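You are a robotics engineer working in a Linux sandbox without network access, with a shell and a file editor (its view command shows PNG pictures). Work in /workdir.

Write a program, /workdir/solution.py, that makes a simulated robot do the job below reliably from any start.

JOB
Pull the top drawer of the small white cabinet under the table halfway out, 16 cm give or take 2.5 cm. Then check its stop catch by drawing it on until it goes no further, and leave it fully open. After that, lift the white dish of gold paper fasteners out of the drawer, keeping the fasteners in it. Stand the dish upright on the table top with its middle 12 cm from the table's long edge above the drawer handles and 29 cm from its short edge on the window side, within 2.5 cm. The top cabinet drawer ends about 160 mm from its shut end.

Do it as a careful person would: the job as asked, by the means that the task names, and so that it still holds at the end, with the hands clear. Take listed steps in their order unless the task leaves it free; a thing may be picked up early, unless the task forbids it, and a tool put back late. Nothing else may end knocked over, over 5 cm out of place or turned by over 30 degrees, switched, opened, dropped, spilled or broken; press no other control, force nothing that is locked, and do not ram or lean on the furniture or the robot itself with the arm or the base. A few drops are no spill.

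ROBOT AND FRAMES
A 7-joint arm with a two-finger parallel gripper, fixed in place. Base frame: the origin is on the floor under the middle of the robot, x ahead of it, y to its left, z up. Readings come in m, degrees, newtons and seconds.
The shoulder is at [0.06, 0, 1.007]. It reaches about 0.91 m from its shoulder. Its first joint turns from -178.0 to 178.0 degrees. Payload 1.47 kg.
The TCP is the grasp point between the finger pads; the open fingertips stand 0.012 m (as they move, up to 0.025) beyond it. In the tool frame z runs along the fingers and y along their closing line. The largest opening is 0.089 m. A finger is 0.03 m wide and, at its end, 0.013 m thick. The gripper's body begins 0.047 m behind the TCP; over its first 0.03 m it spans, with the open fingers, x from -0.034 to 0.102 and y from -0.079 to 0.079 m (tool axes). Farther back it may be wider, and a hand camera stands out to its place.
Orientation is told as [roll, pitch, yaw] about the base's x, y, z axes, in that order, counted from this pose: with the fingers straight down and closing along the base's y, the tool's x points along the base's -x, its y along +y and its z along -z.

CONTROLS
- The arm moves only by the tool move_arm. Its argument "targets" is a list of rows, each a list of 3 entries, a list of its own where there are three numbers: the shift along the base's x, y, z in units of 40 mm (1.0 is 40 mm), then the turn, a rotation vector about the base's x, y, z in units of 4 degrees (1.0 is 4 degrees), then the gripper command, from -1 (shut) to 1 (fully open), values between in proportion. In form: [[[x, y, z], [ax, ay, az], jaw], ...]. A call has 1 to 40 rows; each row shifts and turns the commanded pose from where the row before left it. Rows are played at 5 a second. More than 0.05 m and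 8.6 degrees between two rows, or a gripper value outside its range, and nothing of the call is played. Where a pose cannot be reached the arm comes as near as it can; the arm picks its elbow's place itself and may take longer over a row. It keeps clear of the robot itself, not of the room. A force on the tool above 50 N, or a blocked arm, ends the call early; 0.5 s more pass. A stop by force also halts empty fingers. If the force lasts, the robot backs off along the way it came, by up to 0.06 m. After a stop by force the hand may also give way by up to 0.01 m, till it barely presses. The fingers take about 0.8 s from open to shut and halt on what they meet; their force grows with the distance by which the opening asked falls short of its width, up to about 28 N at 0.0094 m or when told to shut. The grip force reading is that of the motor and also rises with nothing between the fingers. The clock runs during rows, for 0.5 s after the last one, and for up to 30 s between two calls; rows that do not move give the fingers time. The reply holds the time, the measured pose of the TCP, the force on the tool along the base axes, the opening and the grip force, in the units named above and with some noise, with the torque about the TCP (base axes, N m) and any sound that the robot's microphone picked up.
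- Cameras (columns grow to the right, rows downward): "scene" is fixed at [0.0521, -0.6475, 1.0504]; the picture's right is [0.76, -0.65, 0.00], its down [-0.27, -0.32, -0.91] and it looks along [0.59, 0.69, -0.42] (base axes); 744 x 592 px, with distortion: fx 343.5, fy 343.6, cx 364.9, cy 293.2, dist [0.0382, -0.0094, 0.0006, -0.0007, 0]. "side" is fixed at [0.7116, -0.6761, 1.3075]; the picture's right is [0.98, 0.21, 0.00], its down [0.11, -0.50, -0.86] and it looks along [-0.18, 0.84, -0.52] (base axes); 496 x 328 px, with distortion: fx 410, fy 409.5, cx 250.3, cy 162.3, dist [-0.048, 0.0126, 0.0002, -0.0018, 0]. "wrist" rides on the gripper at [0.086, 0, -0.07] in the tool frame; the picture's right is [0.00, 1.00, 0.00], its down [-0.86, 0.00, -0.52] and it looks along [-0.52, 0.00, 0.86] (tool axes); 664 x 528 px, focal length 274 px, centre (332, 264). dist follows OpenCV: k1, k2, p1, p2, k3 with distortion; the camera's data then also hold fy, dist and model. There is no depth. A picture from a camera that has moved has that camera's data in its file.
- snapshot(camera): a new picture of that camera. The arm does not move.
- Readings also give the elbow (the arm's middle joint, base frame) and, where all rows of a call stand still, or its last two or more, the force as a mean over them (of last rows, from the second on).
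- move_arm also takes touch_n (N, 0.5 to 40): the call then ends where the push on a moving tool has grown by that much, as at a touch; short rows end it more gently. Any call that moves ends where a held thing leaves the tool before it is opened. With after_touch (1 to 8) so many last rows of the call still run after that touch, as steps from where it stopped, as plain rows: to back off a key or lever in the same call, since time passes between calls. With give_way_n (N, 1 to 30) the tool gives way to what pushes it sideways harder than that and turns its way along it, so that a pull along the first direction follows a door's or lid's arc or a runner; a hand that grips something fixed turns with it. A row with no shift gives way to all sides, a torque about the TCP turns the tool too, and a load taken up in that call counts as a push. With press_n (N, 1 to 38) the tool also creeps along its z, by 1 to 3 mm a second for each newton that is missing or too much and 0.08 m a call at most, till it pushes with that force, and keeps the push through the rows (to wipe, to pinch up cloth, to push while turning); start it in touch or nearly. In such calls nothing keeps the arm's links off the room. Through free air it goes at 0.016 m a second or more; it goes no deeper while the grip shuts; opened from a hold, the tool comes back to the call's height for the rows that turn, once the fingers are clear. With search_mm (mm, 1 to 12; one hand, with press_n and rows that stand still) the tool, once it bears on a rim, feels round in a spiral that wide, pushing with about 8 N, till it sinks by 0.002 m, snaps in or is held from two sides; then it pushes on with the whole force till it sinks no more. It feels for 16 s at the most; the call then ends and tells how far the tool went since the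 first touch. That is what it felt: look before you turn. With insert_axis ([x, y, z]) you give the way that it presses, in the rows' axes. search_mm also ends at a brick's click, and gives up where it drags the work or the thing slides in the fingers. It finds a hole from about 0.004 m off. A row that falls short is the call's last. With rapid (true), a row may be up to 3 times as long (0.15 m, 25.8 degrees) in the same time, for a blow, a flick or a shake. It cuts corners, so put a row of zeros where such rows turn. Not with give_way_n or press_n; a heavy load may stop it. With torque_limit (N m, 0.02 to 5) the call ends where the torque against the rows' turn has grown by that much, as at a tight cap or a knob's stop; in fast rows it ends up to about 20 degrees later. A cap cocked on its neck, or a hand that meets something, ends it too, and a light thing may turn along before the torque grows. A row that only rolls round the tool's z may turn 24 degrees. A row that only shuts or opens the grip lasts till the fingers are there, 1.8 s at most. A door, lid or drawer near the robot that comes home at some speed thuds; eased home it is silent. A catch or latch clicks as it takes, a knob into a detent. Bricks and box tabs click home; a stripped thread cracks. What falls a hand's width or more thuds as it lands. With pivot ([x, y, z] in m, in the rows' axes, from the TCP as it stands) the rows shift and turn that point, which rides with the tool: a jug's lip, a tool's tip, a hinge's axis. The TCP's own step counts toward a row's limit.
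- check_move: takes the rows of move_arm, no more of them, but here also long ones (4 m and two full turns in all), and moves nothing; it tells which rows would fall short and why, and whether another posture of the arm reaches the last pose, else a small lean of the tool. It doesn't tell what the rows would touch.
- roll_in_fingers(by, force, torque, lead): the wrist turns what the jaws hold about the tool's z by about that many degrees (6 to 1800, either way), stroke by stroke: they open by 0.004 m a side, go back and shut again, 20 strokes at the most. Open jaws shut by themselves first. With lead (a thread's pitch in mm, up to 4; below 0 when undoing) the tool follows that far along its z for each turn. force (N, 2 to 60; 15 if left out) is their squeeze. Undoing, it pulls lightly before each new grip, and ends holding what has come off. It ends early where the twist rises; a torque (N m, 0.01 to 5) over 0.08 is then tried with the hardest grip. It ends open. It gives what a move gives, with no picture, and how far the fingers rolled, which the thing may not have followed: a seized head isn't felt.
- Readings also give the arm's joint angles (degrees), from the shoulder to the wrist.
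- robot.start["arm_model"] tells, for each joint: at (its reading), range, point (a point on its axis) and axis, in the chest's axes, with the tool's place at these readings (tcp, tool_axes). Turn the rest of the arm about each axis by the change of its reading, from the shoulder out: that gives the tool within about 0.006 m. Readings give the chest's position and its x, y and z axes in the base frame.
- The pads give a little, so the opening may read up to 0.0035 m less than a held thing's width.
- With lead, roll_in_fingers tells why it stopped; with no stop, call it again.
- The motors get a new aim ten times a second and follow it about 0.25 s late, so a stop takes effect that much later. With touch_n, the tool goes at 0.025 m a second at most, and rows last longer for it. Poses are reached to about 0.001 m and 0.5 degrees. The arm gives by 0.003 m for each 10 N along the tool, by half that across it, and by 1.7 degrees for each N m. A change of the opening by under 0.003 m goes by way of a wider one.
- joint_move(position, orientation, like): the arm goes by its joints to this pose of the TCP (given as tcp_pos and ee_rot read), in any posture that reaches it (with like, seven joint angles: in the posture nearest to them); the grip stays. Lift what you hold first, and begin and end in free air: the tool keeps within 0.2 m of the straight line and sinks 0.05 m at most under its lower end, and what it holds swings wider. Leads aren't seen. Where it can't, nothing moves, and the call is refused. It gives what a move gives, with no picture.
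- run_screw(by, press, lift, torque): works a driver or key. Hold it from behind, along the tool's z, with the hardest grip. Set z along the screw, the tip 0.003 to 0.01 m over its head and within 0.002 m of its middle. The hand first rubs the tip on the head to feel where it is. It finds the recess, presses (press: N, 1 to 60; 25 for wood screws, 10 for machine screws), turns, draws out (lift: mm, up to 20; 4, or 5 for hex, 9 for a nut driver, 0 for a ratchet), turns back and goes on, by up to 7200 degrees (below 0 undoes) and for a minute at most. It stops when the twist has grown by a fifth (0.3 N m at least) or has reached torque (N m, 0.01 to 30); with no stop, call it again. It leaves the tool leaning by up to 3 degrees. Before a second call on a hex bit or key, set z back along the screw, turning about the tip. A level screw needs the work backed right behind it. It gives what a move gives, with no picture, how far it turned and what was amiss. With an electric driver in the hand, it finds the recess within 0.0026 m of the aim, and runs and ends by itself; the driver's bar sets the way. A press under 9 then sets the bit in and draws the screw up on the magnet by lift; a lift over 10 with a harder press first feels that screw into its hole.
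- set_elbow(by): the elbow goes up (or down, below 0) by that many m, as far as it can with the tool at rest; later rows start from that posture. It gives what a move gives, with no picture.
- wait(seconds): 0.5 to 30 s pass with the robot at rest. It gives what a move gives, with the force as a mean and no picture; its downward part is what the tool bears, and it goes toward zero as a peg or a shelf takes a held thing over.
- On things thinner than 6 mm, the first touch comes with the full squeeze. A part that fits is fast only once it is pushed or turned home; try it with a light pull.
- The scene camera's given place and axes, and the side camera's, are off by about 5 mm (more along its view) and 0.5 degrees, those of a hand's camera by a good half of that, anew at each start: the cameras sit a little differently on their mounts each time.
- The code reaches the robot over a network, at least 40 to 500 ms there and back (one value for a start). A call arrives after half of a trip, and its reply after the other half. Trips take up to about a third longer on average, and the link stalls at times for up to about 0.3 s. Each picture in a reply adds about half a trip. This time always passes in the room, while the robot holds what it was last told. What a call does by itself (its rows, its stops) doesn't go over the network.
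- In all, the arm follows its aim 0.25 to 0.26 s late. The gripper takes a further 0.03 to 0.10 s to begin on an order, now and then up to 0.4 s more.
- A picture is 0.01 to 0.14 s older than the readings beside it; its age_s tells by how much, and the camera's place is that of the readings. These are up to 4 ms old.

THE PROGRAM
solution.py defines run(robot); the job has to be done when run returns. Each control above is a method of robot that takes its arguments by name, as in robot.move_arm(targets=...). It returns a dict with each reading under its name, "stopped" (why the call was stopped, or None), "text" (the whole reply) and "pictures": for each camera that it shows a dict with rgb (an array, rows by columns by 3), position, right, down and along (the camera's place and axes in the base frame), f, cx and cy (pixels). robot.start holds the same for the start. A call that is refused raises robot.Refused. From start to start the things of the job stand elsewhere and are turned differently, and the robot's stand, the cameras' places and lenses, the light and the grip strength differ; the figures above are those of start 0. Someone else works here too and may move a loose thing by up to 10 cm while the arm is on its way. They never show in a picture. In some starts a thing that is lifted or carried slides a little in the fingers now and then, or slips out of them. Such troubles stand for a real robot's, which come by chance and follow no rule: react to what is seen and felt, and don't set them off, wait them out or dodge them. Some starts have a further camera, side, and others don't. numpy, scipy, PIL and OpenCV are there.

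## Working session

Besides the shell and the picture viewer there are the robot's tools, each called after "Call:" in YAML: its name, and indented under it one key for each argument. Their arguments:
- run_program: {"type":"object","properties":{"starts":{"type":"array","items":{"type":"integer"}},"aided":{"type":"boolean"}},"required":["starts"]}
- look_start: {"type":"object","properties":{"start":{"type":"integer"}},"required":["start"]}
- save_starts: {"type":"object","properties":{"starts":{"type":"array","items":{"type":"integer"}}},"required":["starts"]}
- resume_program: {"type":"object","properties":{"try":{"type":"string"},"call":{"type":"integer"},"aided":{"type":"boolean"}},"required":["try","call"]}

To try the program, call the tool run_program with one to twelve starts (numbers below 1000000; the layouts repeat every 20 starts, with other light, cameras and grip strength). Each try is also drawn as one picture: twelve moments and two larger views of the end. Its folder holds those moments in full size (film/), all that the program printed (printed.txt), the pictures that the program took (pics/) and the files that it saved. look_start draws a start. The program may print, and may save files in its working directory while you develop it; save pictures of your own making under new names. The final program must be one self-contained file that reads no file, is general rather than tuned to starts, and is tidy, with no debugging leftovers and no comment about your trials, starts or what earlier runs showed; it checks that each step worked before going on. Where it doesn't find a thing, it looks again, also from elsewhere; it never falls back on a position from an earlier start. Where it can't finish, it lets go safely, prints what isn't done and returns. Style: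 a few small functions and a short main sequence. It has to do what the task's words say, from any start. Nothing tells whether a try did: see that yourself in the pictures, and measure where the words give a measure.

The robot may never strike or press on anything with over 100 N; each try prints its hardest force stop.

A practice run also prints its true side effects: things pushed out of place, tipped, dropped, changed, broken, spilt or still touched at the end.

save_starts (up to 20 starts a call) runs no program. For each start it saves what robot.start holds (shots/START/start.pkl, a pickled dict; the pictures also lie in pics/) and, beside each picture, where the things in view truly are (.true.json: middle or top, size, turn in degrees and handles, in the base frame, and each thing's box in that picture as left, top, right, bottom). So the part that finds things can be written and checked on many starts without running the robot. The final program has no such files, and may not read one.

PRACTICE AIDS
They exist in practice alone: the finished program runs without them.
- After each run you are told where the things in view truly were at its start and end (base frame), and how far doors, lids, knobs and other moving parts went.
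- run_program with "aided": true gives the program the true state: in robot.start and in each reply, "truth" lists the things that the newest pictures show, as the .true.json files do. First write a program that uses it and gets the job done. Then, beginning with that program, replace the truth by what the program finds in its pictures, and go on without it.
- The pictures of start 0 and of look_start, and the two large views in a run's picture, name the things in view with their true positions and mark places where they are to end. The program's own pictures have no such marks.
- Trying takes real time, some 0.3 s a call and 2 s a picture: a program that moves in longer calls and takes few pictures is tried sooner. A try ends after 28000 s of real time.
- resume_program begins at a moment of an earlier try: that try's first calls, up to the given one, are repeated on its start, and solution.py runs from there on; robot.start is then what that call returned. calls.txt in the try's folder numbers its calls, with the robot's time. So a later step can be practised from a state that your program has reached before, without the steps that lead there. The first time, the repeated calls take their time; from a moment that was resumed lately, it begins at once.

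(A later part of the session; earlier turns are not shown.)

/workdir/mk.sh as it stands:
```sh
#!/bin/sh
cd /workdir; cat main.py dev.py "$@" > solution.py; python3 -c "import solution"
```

Call:
run_program:
  starts: [1000,1021,1042,1063,1084,1105,1126,1147,1168,1189]

```text
start 1000: the program ran to its end; ended at 145 s after 74 calls; force stops 0; side effects: none; picture: runs/021_start1000/film.png
truly, at the start (base frame, m): top cabinet drawer middle [0.776, 0.267, 0.537], slid to 0.0 (shut 0.0, open 0.315); right front of the table top [0.785, 0.191, 0.76], turned -45.0 degrees; pick-up tool cap middle [0.639, 0.625, 0.768], turned 25.0 degrees
truly, at the end (base frame, m): top cabinet drawer middle [0.553, 0.044, 0.537], slid to 0.315 (shut 0.0, open 0.315); bead dish middle [0.758, 0.247, 0.778], turned 20.0 degrees; right front of the table top [0.785, 0.191, 0.76], turned -45.0 degrees; paper fastener middle [0.754, 0.233, 0.772], turned 20.0 degrees; paper fastener middle [0.746, 0.256, 0.772], turned 20.0 degrees; paper fastener middle [0.769, 0.251, 0.772], turned 19.0 degrees; eraser middle [0.919, 0.085, 0.766], turned 25.0 degrees; gift tag middle [0.887, 0.414, 0.761], turned -39.0 degrees; embossing folder middle [1.0, 0.321, 0.822], turned to -0.0 degrees (shut 0.0, open 100.0); stud pot middle [0.746, 0.486, 0.769], turned -45.0 degrees; press bed middle [1.007, 0.329, 0.816], slid to 0.0 (shut 0.0, open 0.172); stud pot lid middle [0.821, 0.483, 0.764], turned -45.0 degrees
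truly, parts that move: top cabinet drawer slides from 0 (shut) to 315 (open) mm: 0 at the start, 0 to 315 on the way, 315 at the end; embossing folder turns from 0 (shut) to 100 (open) degrees: -0 at the start, -0 to -0 on the way, -0 at the end; press bed slides from 0 (shut) to 172 (open) mm: 0 at the start, 0 to 0 on the way, 0 at the end; second cabinet drawer slides from 0 (shut) to 315 (open) mm: 0 at the start, 0 to 0 on the way, 0 at the end; third cabinet drawer slides from 0 (shut) to 315 (open) mm: 0 at the start, 0 to 0 on the way, 0 at the end; fourth cabinet drawer slides from 0 (shut) to 315 (open) mm: 0 at the start, 0 to 0 on the way, 0 at the end; fifth cabinet drawer slides from 0 (shut) to 315 (open) mm: 0 at the start, 0 to 0 on the way, 0 at the end; tweezers leaf turns from 0 (shut) to 5 (open) degrees: -0 at the start, -0 to -0 on the way, -0 at the end

start 1021: the program ran to its end; ended at 158 s after 74 calls; force stops 0; side effects: none; picture: runs/021_start1021/film.png
truly, at the start (base frame, m): top cabinet drawer middle [0.705, 0.197, 0.537], slid to 0.0 (shut 0.0, open 0.315); right front of the table top [0.714, 0.12, 0.76], turned -45.0 degrees
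truly, at the end (base frame, m): top cabinet drawer middle [0.483, -0.026, 0.537], slid to 0.315 (shut 0.0, open 0.315); bead dish middle [0.693, 0.176, 0.778], turned 22.0 degrees; right front of the table top [0.714, 0.12, 0.76], turned -45.0 degrees; paper fastener middle [0.693, 0.162, 0.772], turned 26.0 degrees; paper fastener middle [0.683, 0.185, 0.772], turned 24.0 degrees; paper fastener middle [0.706, 0.182, 0.772], turned 26.0 degrees; eraser middle [0.849, 0.014, 0.766], turned 25.0 degrees; embossing folder middle [0.929, 0.251, 0.822], turned to -0.0 degrees (shut 0.0, open 100.0); gift tag middle [0.817, 0.343, 0.761], turned -39.0 degrees; stud pot middle [0.676, 0.416, 0.769], turned -45.0 degrees; press bed middle [0.937, 0.258, 0.816], slid to 0.0 (shut 0.0, open 0.172); stud pot lid middle [0.75, 0.412, 0.764], turned -45.0 degrees
truly, parts that move: top cabinet drawer slides from 0 (shut) to 315 (open) mm: 0 at the start, 0 to 315 on the way, 315 at the end; embossing folder turns from 0 (shut) to 100 (open) degrees: -0 at the start, -0 to -0 on the way, -0 at the end; press bed slides from 0 (shut) to 172 (open) mm: 0 at the start, 0 to 0 on the way, 0 at the end; second cabinet drawer slides from 0 (shut) to 315 (open) mm: 0 at the start, 0 to 0 on the way, 0 at the end; third cabinet drawer slides from 0 (shut) to 315 (open) mm: 0 at the start, 0 to 0 on the way, 0 at the end; fourth cabinet drawer slides from 0 (shut) to 315 (open) mm: 0 at the start, 0 to 0 on the way, 0 at the end; fifth cabinet drawer slides from 0 (shut) to 315 (open) mm: 0 at the start, 0 to 0 on the way, 0 at the end; tweezers leaf turns from 0 (shut) to 5 (open) degrees: -0 at the start, -0 to -0 on the way, -0 at the end

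start 1042: the program ran to its end; ended at 171 s after 74 calls; force stops 0; side effects: none; picture: runs/021_start1042/film.png
truly, at the start (base frame, m): top cabinet drawer middle [0.635, 0.267, 0.537], slid to 0.0 (shut 0.0, open 0.315); right front of the table top [0.643, 0.191, 0.76], turned -45.0 degrees; stud pot middle [0.605, 0.486, 0.769], turned -45.0 degrees; pick-up tool cap middle [0.498, 0.625, 0.768], turned 25.0 degrees; tweezers middle [0.546, 0.597, 0.767], turned 10.0 degrees; tweezers leaf middle [0.552, 0.591, 0.767], turned to -0.0 degrees (shut 0.0, open 5.0); pick-up tool middle [0.475, 0.674, 0.768], turned 25.0 degrees; white card middle [0.462, 0.683, 0.762]; stud pot lid middle [0.679, 0.483, 0.764], turned -45.0 degrees; cutting mat middle [0.353, 0.778, 0.761], turned -45.0 degrees; elf right lower leg middle [0.358, 0.789, 0.763], turned to 0.0 degrees (shut 0.0, open 45.0)
truly, at the end (base frame, m): top cabinet drawer middle [0.412, 0.044, 0.537], slid to 0.315 (shut 0.0, open 0.315); bead dish middle [0.613, 0.246, 0.778], turned 23.0 degrees; right front of the table top [0.643, 0.191, 0.76], turned -45.0 degrees; paper fastener middle [0.61, 0.232, 0.772], turned 24.0 degrees; paper fastener middle [0.6, 0.254, 0.772], turned 24.0 degrees; paper fastener middle [0.623, 0.251, 0.772], turned 23.0 degrees; eraser middle [0.778, 0.085, 0.766], turned 25.0 degrees; gift tag middle [0.746, 0.414, 0.761], turned -39.0 degrees; embossing folder middle [0.858, 0.321, 0.822], turned to -0.0 degrees (shut 0.0, open 100.0); stud pot middle [0.605, 0.486, 0.769], turned -45.0 degrees; press bed middle [0.866, 0.329, 0.816], slid to 0.0 (shut 0.0, open 0.172); stud pot lid middle [0.679, 0.483, 0.764], turned -45.0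 degrees
truly, parts that move: top cabinet drawer slides from 0 (shut) to 315 (open) mm: 0 at the start, 0 to 315 on the way, 315 at the end; tweezers leaf turns from 0 (shut) to 5 (open) degrees: -0 at the start, -0 to -0 on the way, -0 at the end; elf right lower leg turns from 0 (shut) to 45 (open) degrees: 0 at the start, 0 to 0 on the way, 0 at the end; embossing folder turns from 0 (shut) to 100 (open) degrees: -0 at the start, -0 to -0 on the way, -0 at the end; press bed slides from 0 (shut) to 172 (open) mm: 0 at the start, 0 to 0 on the way, 0 at the end; second cabinet drawer slides from 0 (shut) to 315 (open) mm: 0 at the start, 0 to 0 on the way, 0 at the end; third cabinet drawer slides from 0 (shut) to 315 (open) mm: 0 at the start, 0 to 0 on the way, 0 at the end; fourth cabinet drawer slides from 0 (shut) to 315 (open) mm: 0 at the start, 0 to 0 on the way, 0 at the end

start 1063: the program ran to its end; ended at 159 s after 75 calls; force stops 0; side effects: none; picture: runs/021_start1063/film.png
truly, at the start (base frame, m): top cabinet drawer middle [0.741, 0.232, 0.537], slid to 0.0 (shut 0.0, open 0.315); right front of the table top [0.749, 0.156, 0.76], turned -45.0 degrees; pick-up tool cap middle [0.604, 0.59, 0.768], turned 25.0 degrees; tweezers middle [0.652, 0.562, 0.767], turned 10.0 degrees; tweezers leaf middle [0.659, 0.555, 0.767], turned to -0.0 degrees (shut 0.0, open 5.0); stud pot middle [0.711, 0.451, 0.769], turned -45.0 degrees; pick-up tool middle [0.581, 0.639, 0.768], turned 25.0 degrees; white card middle [0.568, 0.647, 0.762]
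truly, at the end (base frame, m): top cabinet drawer middle [0.518, 0.009, 0.537], slid to 0.315 (shut 0.0, open 0.315); bead dish middle [0.729, 0.207, 0.778], turned 22.0 degrees; right front of the table top [0.749, 0.156, 0.76], turned -45.0 degrees; paper fastener middle [0.724, 0.195, 0.772], turned 23.0 degrees; paper fastener middle [0.716, 0.217, 0.772], turned 23.0 degrees; paper fastener middle [0.739, 0.214, 0.772], turned 23.0 degrees; eraser middle [0.884, 0.05, 0.766], turned 25.0 degrees; embossing folder middle [0.964, 0.286, 0.822], turned to -0.0 degrees (shut 0.0, open 100.0); gift tag middle [0.852, 0.379, 0.761], turned -39.0 degrees; stud pot middle [0.711, 0.451, 0.769], turned -45.0 degrees; press bed middle [0.972, 0.294, 0.816], slid to 0.0 (shut 0.0, open 0.172); stud pot lid middle [0.785, 0.448, 0.764], turned -45.0 degrees
truly, parts that move: top cabinet drawer slides from 0 (shut) to 315 (open) mm: 0 at the start, 0 to 315 on the way, 315 at the end; tweezers leaf turns from 0 (shut) to 5 (open) degrees: -0 at the start, -0 to -0 on the way, -0 at the end; embossing folder turns from 0 (shut) to 100 (open) degrees: -0 at the start, -0 to -0 on the way, -0 at the end; press bed slides from 0 (shut) to 172 (open) mm: 0 at the start, 0 to 0 on the way, 0 at the end; second cabinet drawer slides from 0 (shut) to 315 (open) mm: 0 at the start, 0 to 0 on the way, 0 at the end; third cabinet drawer slides from 0 (shut) to 315 (open) mm: 0 at the start, 0 to 0 on the way, 0 at the end; fourth cabinet drawer slides from 0 (shut) to 315 (open) mm: 0 at the start, 0 to 0 on the way, 0 at the end; fifth cabinet drawer slides from 0 (shut) to 315 (open) mm: 0 at the start, 0 to 0 on the way, 0 at the end

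start 1084: the program ran to its end; ended at 157 s after 74 calls; force stops 0; side effects: none; picture: runs/021_start1084/film.png
truly, at the start (base frame, m): top cabinet drawer middle [0.31, 0.638, 0.537], slid to 0.0 (shut 0.0, open 0.315); right front of the table top [0.37, 0.59, 0.76], turned 0.0 degrees
truly, at the end (base frame, m): top cabinet drawer middle [0.31, 0.323, 0.537], slid to 0.315 (shut 0.0, open 0.315); bead dish middle [0.309, 0.611, 0.778], turned -24.0 degrees; right front of the table top [0.37, 0.59, 0.76], turned 0.0 degrees; paper fastener middle [0.297, 0.604, 0.772], turned -24.0 degrees; paper fastener middle [0.32, 0.607, 0.772], turned -24.0 degrees; paper fastener middle [0.307, 0.626, 0.772], turned -24.0 degrees; eraser middle [0.54, 0.61, 0.766], turned 70.0 degrees; gift tag middle [0.285, 0.82, 0.761], turned 6.0 degrees; embossing folder middle [0.43, 0.834, 0.822], turned to -0.0 degrees (shut 0.0, open 100.0); stud pot middle [0.134, 0.772, 0.769], turned 0.0 degrees; press bed middle [0.43, 0.845, 0.816], slid to 0.0 (shut 0.0, open 0.172); stud pot lid middle [0.189, 0.822, 0.764], turned 0.0 degrees
truly, parts that move: top cabinet drawer slides from 0 (shut) to 315 (open) mm: 0 at the start, 0 to 315 on the way, 315 at the end; embossing folder turns from 0 (shut) to 100 (open) degrees: -0 at the start, -0 to -0 on the way, -0 at the end; press bed slides from 0 (shut) to 172 (open) mm: 0 at the start, 0 to 0 on the way, 0 at the end; second cabinet drawer slides from 0 (shut) to 315 (open) mm: 0 at the start, 0 to 0 on the way, 0 at the end; third cabinet drawer slides from 0 (shut) to 315 (open) mm: 0 at the start, 0 to 0 on the way, 0 at the end; fourth cabinet drawer slides from 0 (shut) to 315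 (open) mm: 0 at the start, 0 to 0 on the way, 0 at the end; fifth cabinet drawer slides from 0 (shut) to 315 (open) mm: 0 at the start, 0 to 0 on the way, 0 at the end; tweezers leaf turns from 0 (shut) to 5 (open) degrees: -0 at the start, -0 to -0 on the way, -0 at the end

start 1105: the program ran to its end; ended at 154 s after 74 calls; force stops 0; side effects: none; picture: runs/021_start1105/film.png
truly, at the start (base frame, m): top cabinet drawer middle [0.762, -0.069, 0.537], slid to 0.0 (shut 0.0, open 0.315); right front of the table top [0.686, -0.078, 0.76], turned -135.0 degrees; eraser middle [0.58, -0.212, 0.766], turned -65.0 degrees
truly, at the end (base frame, m): top cabinet drawer middle [0.539, 0.154, 0.537], slid to 0.315 (shut 0.0, open 0.315); bead dish middle [0.746, -0.047, 0.778], turned -125.0 degrees; right front of the table top [0.686, -0.078, 0.76], turned -135.0 degrees; paper fastener middle [0.74, -0.034, 0.772], turned -125.0 degrees; paper fastener middle [0.738, -0.057, 0.772], turned -125.0 degrees; paper fastener middle [0.759, -0.048, 0.772], turned -125.0 degrees; eraser middle [0.58, -0.212, 0.766], turned -65.0 degrees; stud pot middle [0.981, -0.04, 0.769], turned -135.0 degrees; gift tag middle [0.909, -0.18, 0.761], turned -129.0 degrees; embossing folder middle [0.816, -0.293, 0.822], turned to -0.0 degrees (shut 0.0, open 100.0); press bed middle [0.824, -0.3, 0.816], slid to 0.0 (shut 0.0, open 0.172); stud pot lid middle [0.978, -0.114, 0.764], turned -135.0 degrees
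truly, parts that move: top cabinet drawer slides from 0 (shut) to 315 (open) mm: 0 at the start, 0 to 315 on the way, 315 at the end; embossing folder turns from 0 (shut) to 100 (open) degrees: -0 at the start, -0 to -0 on the way, -0 at the end; press bed slides from 0 (shut) to 172 (open) mm: 0 at the start, 0 to 0 on the way, 0 at the end; second cabinet drawer slides from 0 (shut) to 315 (open) mm: 0 at the start, 0 to 0 on the way, 0 at the end; third cabinet drawer slides from 0 (shut) to 315 (open) mm: 0 at the start, 0 to 0 on the way, 0 at the end; fourth cabinet drawer slides from 0 (shut) to 315 (open) mm: 0 at the start, 0 to 0 on the way, 0 at the end; fifth cabinet drawer slides from 0 (shut) to 315 (open) mm: 0 at the start, 0 to 0 on the way, 0 at the end; tweezers leaf turns from 0 (shut) to 5 (open) degrees: -0 at the start, -0 to -0 on the way, -0 at the end

start 1126: the program ran to its end; ended at 145 s after 74 calls; force stops 0; side effects: none; picture: runs/021_start1126/film.png
truly, at the start (base frame, m): top cabinet drawer middle [0.705, 0.479, 0.537], slid to 0.0 (shut 0.0, open 0.315); right front of the table top [0.714, 0.403, 0.76], turned -45.0 degrees
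truly, at the end (base frame, m): top cabinet drawer middle [0.483, 0.257, 0.537], slid to 0.315 (shut 0.0, open 0.315); bead dish middle [0.686, 0.462, 0.778], turned -39.0 degrees; right front of the table top [0.714, 0.403, 0.76], turned -45.0 degrees; paper fastener middle [0.672, 0.457, 0.772], turned -39.0 degrees; paper fastener middle [0.695, 0.454, 0.772], turned -39.0 degrees; paper fastener middle [0.687, 0.476, 0.772], turned -39.0 degrees; eraser middle [0.848, 0.297, 0.766], turned 25.0 degrees; gift tag middle [0.816, 0.626, 0.761], turned -39.0 degrees; stud pot middle [0.676, 0.698, 0.769], turned -45.0 degrees; embossing folder middle [0.929, 0.533, 0.822], turned to -0.0 degrees (shut 0.0, open 100.0); press bed middle [0.936, 0.541, 0.816], slid to 0.0 (shut 0.0, open 0.172); stud pot lid middle [0.75, 0.695, 0.764], turned -45.0 degrees
truly, parts that move: top cabinet drawer slides from 0 (shut) to 315 (open) mm: 0 at the start, 0 to 315 on the way, 315 at the end; embossing folder turns from 0 (shut) to 100 (open) degrees: -0 at the start, -0 to -0 on the way, -0 at the end; press bed slides from 0 (shut) to 172 (open) mm: 0 at the start, 0 to 0 on the way, 0 at the end; second cabinet drawer slides from 0 (shut) to 315 (open) mm: 0 at the start, 0 to 0 on the way, 0 at the end; third cabinet drawer slides from 0 (shut) to 315 (open) mm: 0 at the start, 0 to 0 on the way, 0 at the end; fourth cabinet drawer slides from 0 (shut) to 315 (open) mm: 0 at the start, 0 to 0 on the way, 0 at the end; fifth cabinet drawer slides from 0 (shut) to 315 (open) mm: 0 at the start, 0 to 0 on the way, 0 at the end; tweezers leaf turns from 0 (shut) to 5 (open) degrees: -0 at the start, -0 to -0 on the way, -0 at the end

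start 1147: the program ran to its end; ended at 150 s after 75 calls; force stops 0; side effects: none; picture: runs/021_start1147/film.png
truly, at the start (base frame, m): top cabinet drawer middle [0.705, 0.267, 0.537], slid to 0.0 (shut 0.0, open 0.315); right front of the table top [0.714, 0.191, 0.76], turned -45.0 degrees
truly, at the end (base frame, m): top cabinet drawer middle [0.483, 0.044, 0.537], slid to 0.315 (shut 0.0, open 0.315); bead dish middle [0.689, 0.253, 0.778], turned -36.0 degrees; right front of the table top [0.714, 0.191, 0.76], turned -45.0 degrees; paper fastener middle [0.68, 0.25, 0.772], turned -36.0 degrees; paper fastener middle [0.706, 0.249, 0.772], turned -37.0 degrees; paper fastener middle [0.697, 0.27, 0.772], turned -37.0 degrees; eraser middle [0.848, 0.085, 0.766], turned 25.0 degrees; stud pot middle [0.676, 0.486, 0.769], turned -45.0 degrees; gift tag middle [0.817, 0.414, 0.761], turned -39.0 degrees; embossing folder middle [0.929, 0.321, 0.822], turned to -0.0 degrees (shut 0.0, open 100.0); press bed middle [0.937, 0.329, 0.816], slid to 0.0 (shut 0.0, open 0.172); stud pot lid middle [0.75, 0.483, 0.764], turned -45.0 degrees
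truly, parts that move: top cabinet drawer slides from 0 (shut) to 315 (open) mm: 0 at the start, 0 to 315 on the way, 315 at the end; embossing folder turns from 0 (shut) to 100 (open) degrees: -0 at the start, -0 to -0 on the way, -0 at the end; press bed slides from 0 (shut) to 172 (open) mm: 0 at the start, 0 to 0 on the way, 0 at the end; second cabinet drawer slides from 0 (shut) to 315 (open) mm: 0 at the start, 0 to 0 on the way, 0 at the end; third cabinet drawer slides from 0 (shut) to 315 (open) mm: 0 at the start, 0 to 0 on the way, 0 at the end; fourth cabinet drawer slides from 0 (shut) to 315 (open) mm: 0 at the start, 0 to 0 on the way, 0 at the end; fifth cabinet drawer slides from 0 (shut) to 315 (open) mm: 0 at the start, 0 to 0 on the way, 0 at the end; tweezers leaf turns from 0 (shut) to 5 (open) degrees: -0 at the start, -0 to -0 on the way, -0 at the end

start 1168: the program ran to its end; ended at 180 s after 74 calls; force stops 0; side effects: none; picture: runs/021_start1168/film.png
truly, at the start (base frame, m): top cabinet drawer middle [0.31, 0.688, 0.537], slid to 0.0 (shut 0.0, open 0.315); right front of the table top [0.37, 0.64, 0.76], turned 0.0 degrees; eraser middle [0.54, 0.66, 0.766], turned 70.0 degrees
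truly, at the end (base frame, m): top cabinet drawer middle [0.31, 0.373, 0.537], slid to 0.315 (shut 0.0, open 0.315); bead dish middle [0.307, 0.663, 0.778], turned 10.0 degrees; right front of the table top [0.37, 0.64, 0.76], turned 0.0 degrees; paper fastener middle [0.301, 0.65, 0.772], turned 11.0 degrees; paper fastener middle [0.318, 0.666, 0.772], turned 11.0 degrees; paper fastener middle [0.296, 0.674, 0.772], turned 11.0 degrees; eraser middle [0.54, 0.66, 0.766], turned 70.0 degrees; stud pot middle [0.134, 0.822, 0.769], turned 0.0 degrees; gift tag middle [0.285, 0.87, 0.761], turned 6.0 degrees; embossing folder middle [0.43, 0.884, 0.822], turned to -0.0 degrees (shut 0.0, open 100.0); press bed middle [0.43, 0.895, 0.816], slid to 0.0 (shut 0.0, open 0.172); stud pot lid middle [0.189, 0.872, 0.764], turned 0.0 degrees
truly, parts that move: top cabinet drawer slides from 0 (shut) to 315 (open) mm: 0 at the start, 0 to 315 on the way, 315 at the end; embossing folder turns from 0 (shut) to 100 (open) degrees: -0 at the start, -0 to -0 on the way, -0 at the end; press bed slides from 0 (shut) to 172 (open) mm: 0 at the start, 0 to 0 on the way, 0 at the end; second cabinet drawer slides from 0 (shut) to 315 (open) mm: 0 at the start, 0 to 0 on the way, 0 at the end; third cabinet drawer slides from 0 (shut) to 315 (open) mm: 0 at the start, 0 to 0 on the way, 0 at the end; fourth cabinet drawer slides from 0 (shut) to 315 (open) mm: 0 at the start, 0 to 0 on the way, 0 at the end; fifth cabinet drawer slides from 0 (shut) to 315 (open) mm: 0 at the start, 0 to 0 on the way, 0 at the end; tweezers leaf turns from 0 (shut) to 5 (open) degrees: -0 at the start, -0 to -0 on the way, -0 at the end

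start 1189: the program ran to its end; ended at 215 s after 110 calls; force stops 0; side effects: paper fastener tipped; picture: runs/021_start1189/film.png
truly, at the start (base frame, m): top cabinet drawer middle [0.705, 0.267, 0.537], slid to 0.0 (shut 0.0, open 0.315); right front of the table top [0.714, 0.191, 0.76], turned -45.0 degrees; stud pot middle [0.676, 0.486, 0.769], turned -45.0 degrees; stud pot lid middle [0.75, 0.483, 0.764], turned -45.0 degrees; tweezers middle [0.617, 0.597, 0.767], turned 10.0 degrees; tweezers leaf middle [0.623, 0.591, 0.767], turned to -0.0 degrees (shut 0.0, open 5.0); pick-up tool cap middle [0.569, 0.625, 0.768], turned 25.0 degrees; gift tag middle [0.817, 0.414, 0.761], turned -39.0 degrees
truly, at the end (base frame, m): top cabinet drawer middle [0.483, 0.045, 0.537], slid to 0.3149 (shut 0.0, open 0.315); bead dish middle [0.695, 0.243, 0.778], turned 9.0 degrees; right front of the table top [0.714, 0.191, 0.76], turned -45.0 degrees; paper fastener middle [0.695, 0.235, 0.772], turned -29.0 degrees; paper fastener middle [0.709, 0.23, 0.772], turned -63.0 degrees; paper fastener middle [0.712, 0.235, 0.77], turned 50.0 degrees; eraser middle [0.848, 0.085, 0.766], turned 25.0 degrees; embossing folder middle [0.929, 0.321, 0.822], turned to -0.0 degrees (shut 0.0, open 100.0); gift tag middle [0.817, 0.414, 0.761], turned -39.0 degrees; stud pot middle [0.676, 0.486, 0.769], turned -45.0 degrees; press bed middle [0.937, 0.329, 0.816], slid to 0.0 (shut 0.0, open 0.172); stud pot lid middle [0.75, 0.483, 0.764], turned -45.0 degrees
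truly, parts that move: top cabinet drawer slides from 0 (shut) to 315 (open) mm: 0 at the start, 0 to 315 on the way, 314.9 at the end; tweezers leaf turns from 0 (shut) to 5 (open) degrees: -0 at the start, -0 to -0 on the way, -0 at the end; embossing folder turns from 0 (shut) to 100 (open) degrees: -0 at the start, -0 to -0 on the way, -0 at the end; press bed slides from 0 (shut) to 172 (open) mm: 0 at the start, 0 to 0 on the way, 0 at the end; second cabinet drawer slides from 0 (shut) to 315 (open) mm: 0 at the start, 0 to 0 on the way, 0 at the end; third cabinet drawer slides from 0 (shut) to 315 (open) mm: 0 at the start, 0 to 0 on the way, 0 at the end; fourth cabinet drawer slides from 0 (shut) to 315 (open) mm: 0 at the start, 0 to 0 on the way, 0 at the end; fifth cabinet drawer slides from 0 (shut) to 315 (open) mm: 0 at the start, 0 to 0 on the way, 0 at the end
```

```bash
cd /workdir; sed -n 50,112p runs/021_start1189/calls.txt | awk '{printf "%s:%s:%s ", $1,$2,substr($4,1,4)}'; ls runs/021_start1189/film
```

```text
50:111.3:join 51:111.3:chec 52:113.3:move 53:116.7:move 54:117.9:move 55:118.0:snap 56:119.2:move 57:121.6:move 58:123.3:move 59:124.7:move 60:127.1:move 61:128.7:move 62:130.7:move 63:132.8:move 64:135.3:join 65:135.3:snap 66:136.2:join 67:136.3:snap 68:145.5:join 69:145.6:chec 70:147.6:move 71:150.9:move 72:152.1:move 73:152.2:snap 74:153.5:move 75:155.8:move 76:157.6:move 77:159.2:move 78:161.7:move 79:163.1:move 80:165.1:move 81:167.2:move 82:168.9:join 83:169.0:snap 84:169.9:join 85:169.9:snap 86:177.9:join 87:178.0:chec 88:180.0:move 89:183.3:move 90:184.5:move 91:184.6:snap 92:185.8:move 93:188.2:move 94:189.9:move 95:191.1:move 96:194.5:move 97:196.8:move 98:198.9:move 99:201.5:move 100:203.1:move 101:204.8:move 102:206.8:move 103:209.2:move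 104:210.7:join 105:210.8:snap 106:211.7:join 107:211.7:snap 108:213.8:join 109:213.9:snap 110:214.8:snap 00_0s.png
01_14s.png
02_33s.png
03_48s.png
04_62s.png
05_86s.png
06_97s.png
07_125s.png
08_146s.png
09_162s.png
10_199s.png
11_215s.png
```

View /workdir/runs/021_start1189/film.png

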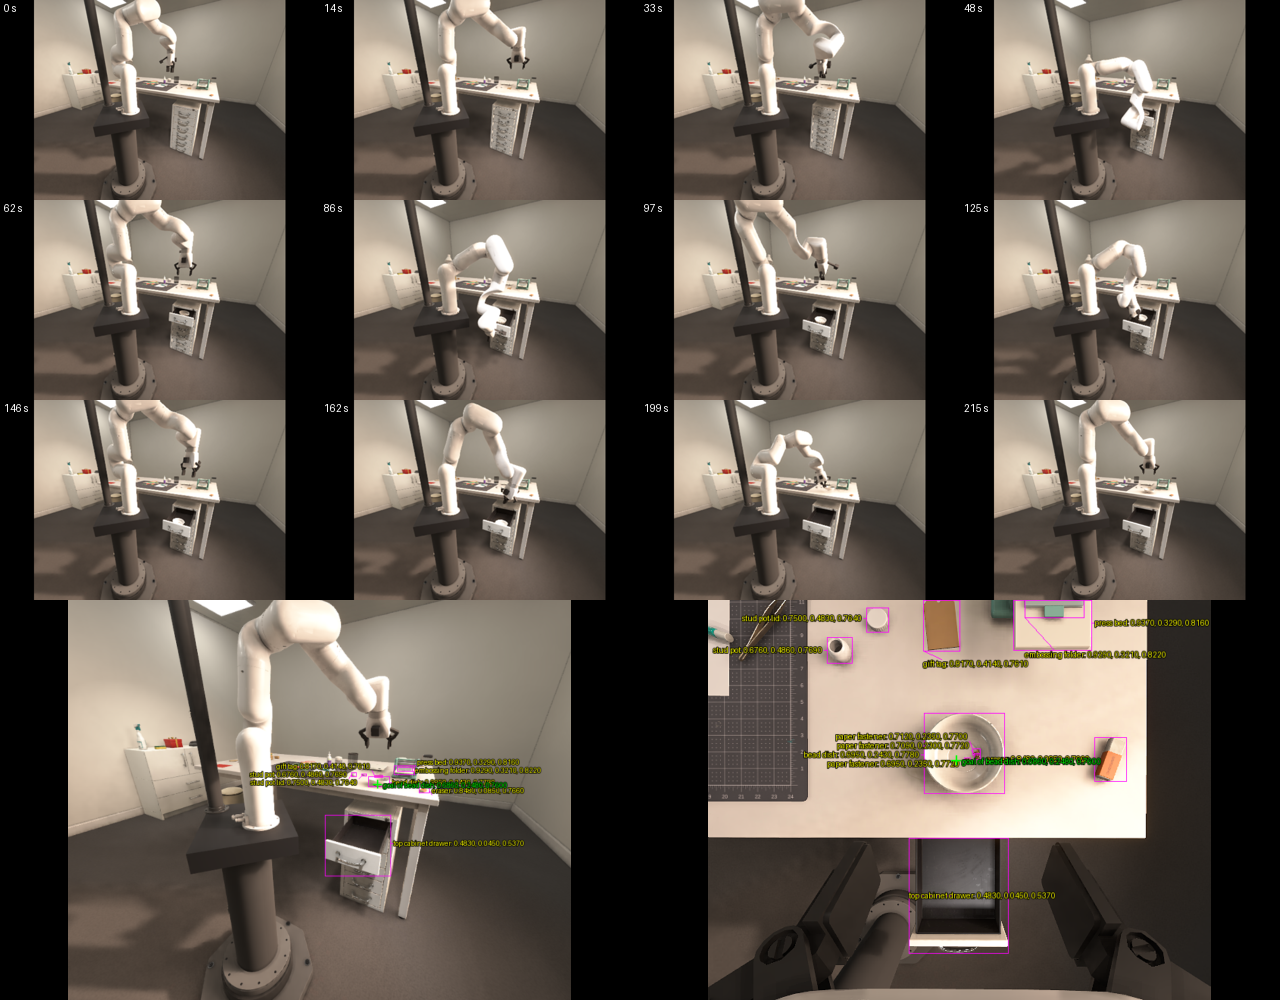

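```bash
cd /workdir && ./mk.sh && cat runs/015_start14/printed.txt | cut -c1-170 | head -24
```

```text
start 133.7 [0.5111, 0.0349, 0.5786] 0.0064 27.8 [([0.0129, 0.0501, -0.0206], 0)]
None 135.8 [0.512, 0.034, 0.6098] 0.0076 1.2 [([0.01, 0.037, -0.0758], 0)]
stopped in row 1: the held thing left th 137.2 [0.5116, 0.0343, 0.6096] 0.0 21.6 [([0.0104, 0.0367, -0.0756], 0)]
```

Call:
run_program:
  starts: [1189]
  aided: true

```text
start 1189: the program ran to its end; ended at 147 s after 74 calls; force stops 0; side effects: none; picture: runs/022_start1189/film.png
truly, at the start (base frame, m): top cabinet drawer middle [0.705, 0.267, 0.537], slid to 0.0 (shut 0.0, open 0.315); right front of the table top [0.714, 0.191, 0.76], turned -45.0 degrees; stud pot middle [0.676, 0.486, 0.769], turned -45.0 degrees; stud pot lid middle [0.75, 0.483, 0.764], turned -45.0 degrees; tweezers middle [0.617, 0.597, 0.767], turned 10.0 degrees; tweezers leaf middle [0.623, 0.591, 0.767], turned to -0.0 degrees (shut 0.0, open 5.0); pick-up tool cap middle [0.569, 0.625, 0.768], turned 25.0 degrees; gift tag middle [0.817, 0.414, 0.761], turned -39.0 degrees
truly, at the end (base frame, m): top cabinet drawer middle [0.483, 0.044, 0.537], slid to 0.315 (shut 0.0, open 0.315); bead dish middle [0.69, 0.244, 0.778], turned -39.0 degrees; right front of the table top [0.714, 0.191, 0.76], turned -45.0 degrees; paper fastener middle [0.678, 0.24, 0.772], turned -39.0 degrees; paper fastener middle [0.701, 0.237, 0.772], turned -39.0 degrees; paper fastener middle [0.693, 0.259, 0.772], turned -39.0 degrees; eraser middle [0.848, 0.085, 0.766], turned 25.0 degrees; embossing folder middle [0.929, 0.321, 0.822], turned to -0.0 degrees (shut 0.0, open 100.0); gift tag middle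 [0.817, 0.414, 0.761], turned -39.0 degrees; stud pot middle [0.676, 0.486, 0.769], turned -45.0 degrees; press bed middle [0.937, 0.329, 0.816], slid to 0.0 (shut 0.0, open 0.172); stud pot lid middle [0.75, 0.483, 0.764], turned -45.0 degrees
truly, parts that move: top cabinet drawer slides from 0 (shut) to 315 (open) mm: 0 at the start, 0 to 315 on the way, 315 at the end; tweezers leaf turns from 0 (shut) to 5 (open) degrees: -0 at the start, -0 to -0 on the way, -0 at the end; embossing folder turns from 0 (shut) to 100 (open) degrees: -0 at the start, -0 to -0 on the way, -0 at the end; press bed slides from 0 (shut) to 172 (open) mm: 0 at the start, 0 to 0 on the way, 0 at the end; second cabinet drawer slides from 0 (shut) to 315 (open) mm: 0 at the start, 0 to 0 on the way, 0 at the end; third cabinet drawer slides from 0 (shut) to 315 (open) mm: 0 at the start, 0 to 0 on the way, 0 at the end; fourth cabinet drawer slides from 0 (shut) to 315 (open) mm: 0 at the start, 0 to 0 on the way, 0 at the end; fifth cabinet drawer slides from 0 (shut) to 315 (open) mm: 0 at the start, 0 to 0 on the way, 0 at the end
```

```bash
cd /workdir && cp main.py solution.py && cmp solution.py runs/021_start1000/solution.py && echo same
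```

```text
same
```

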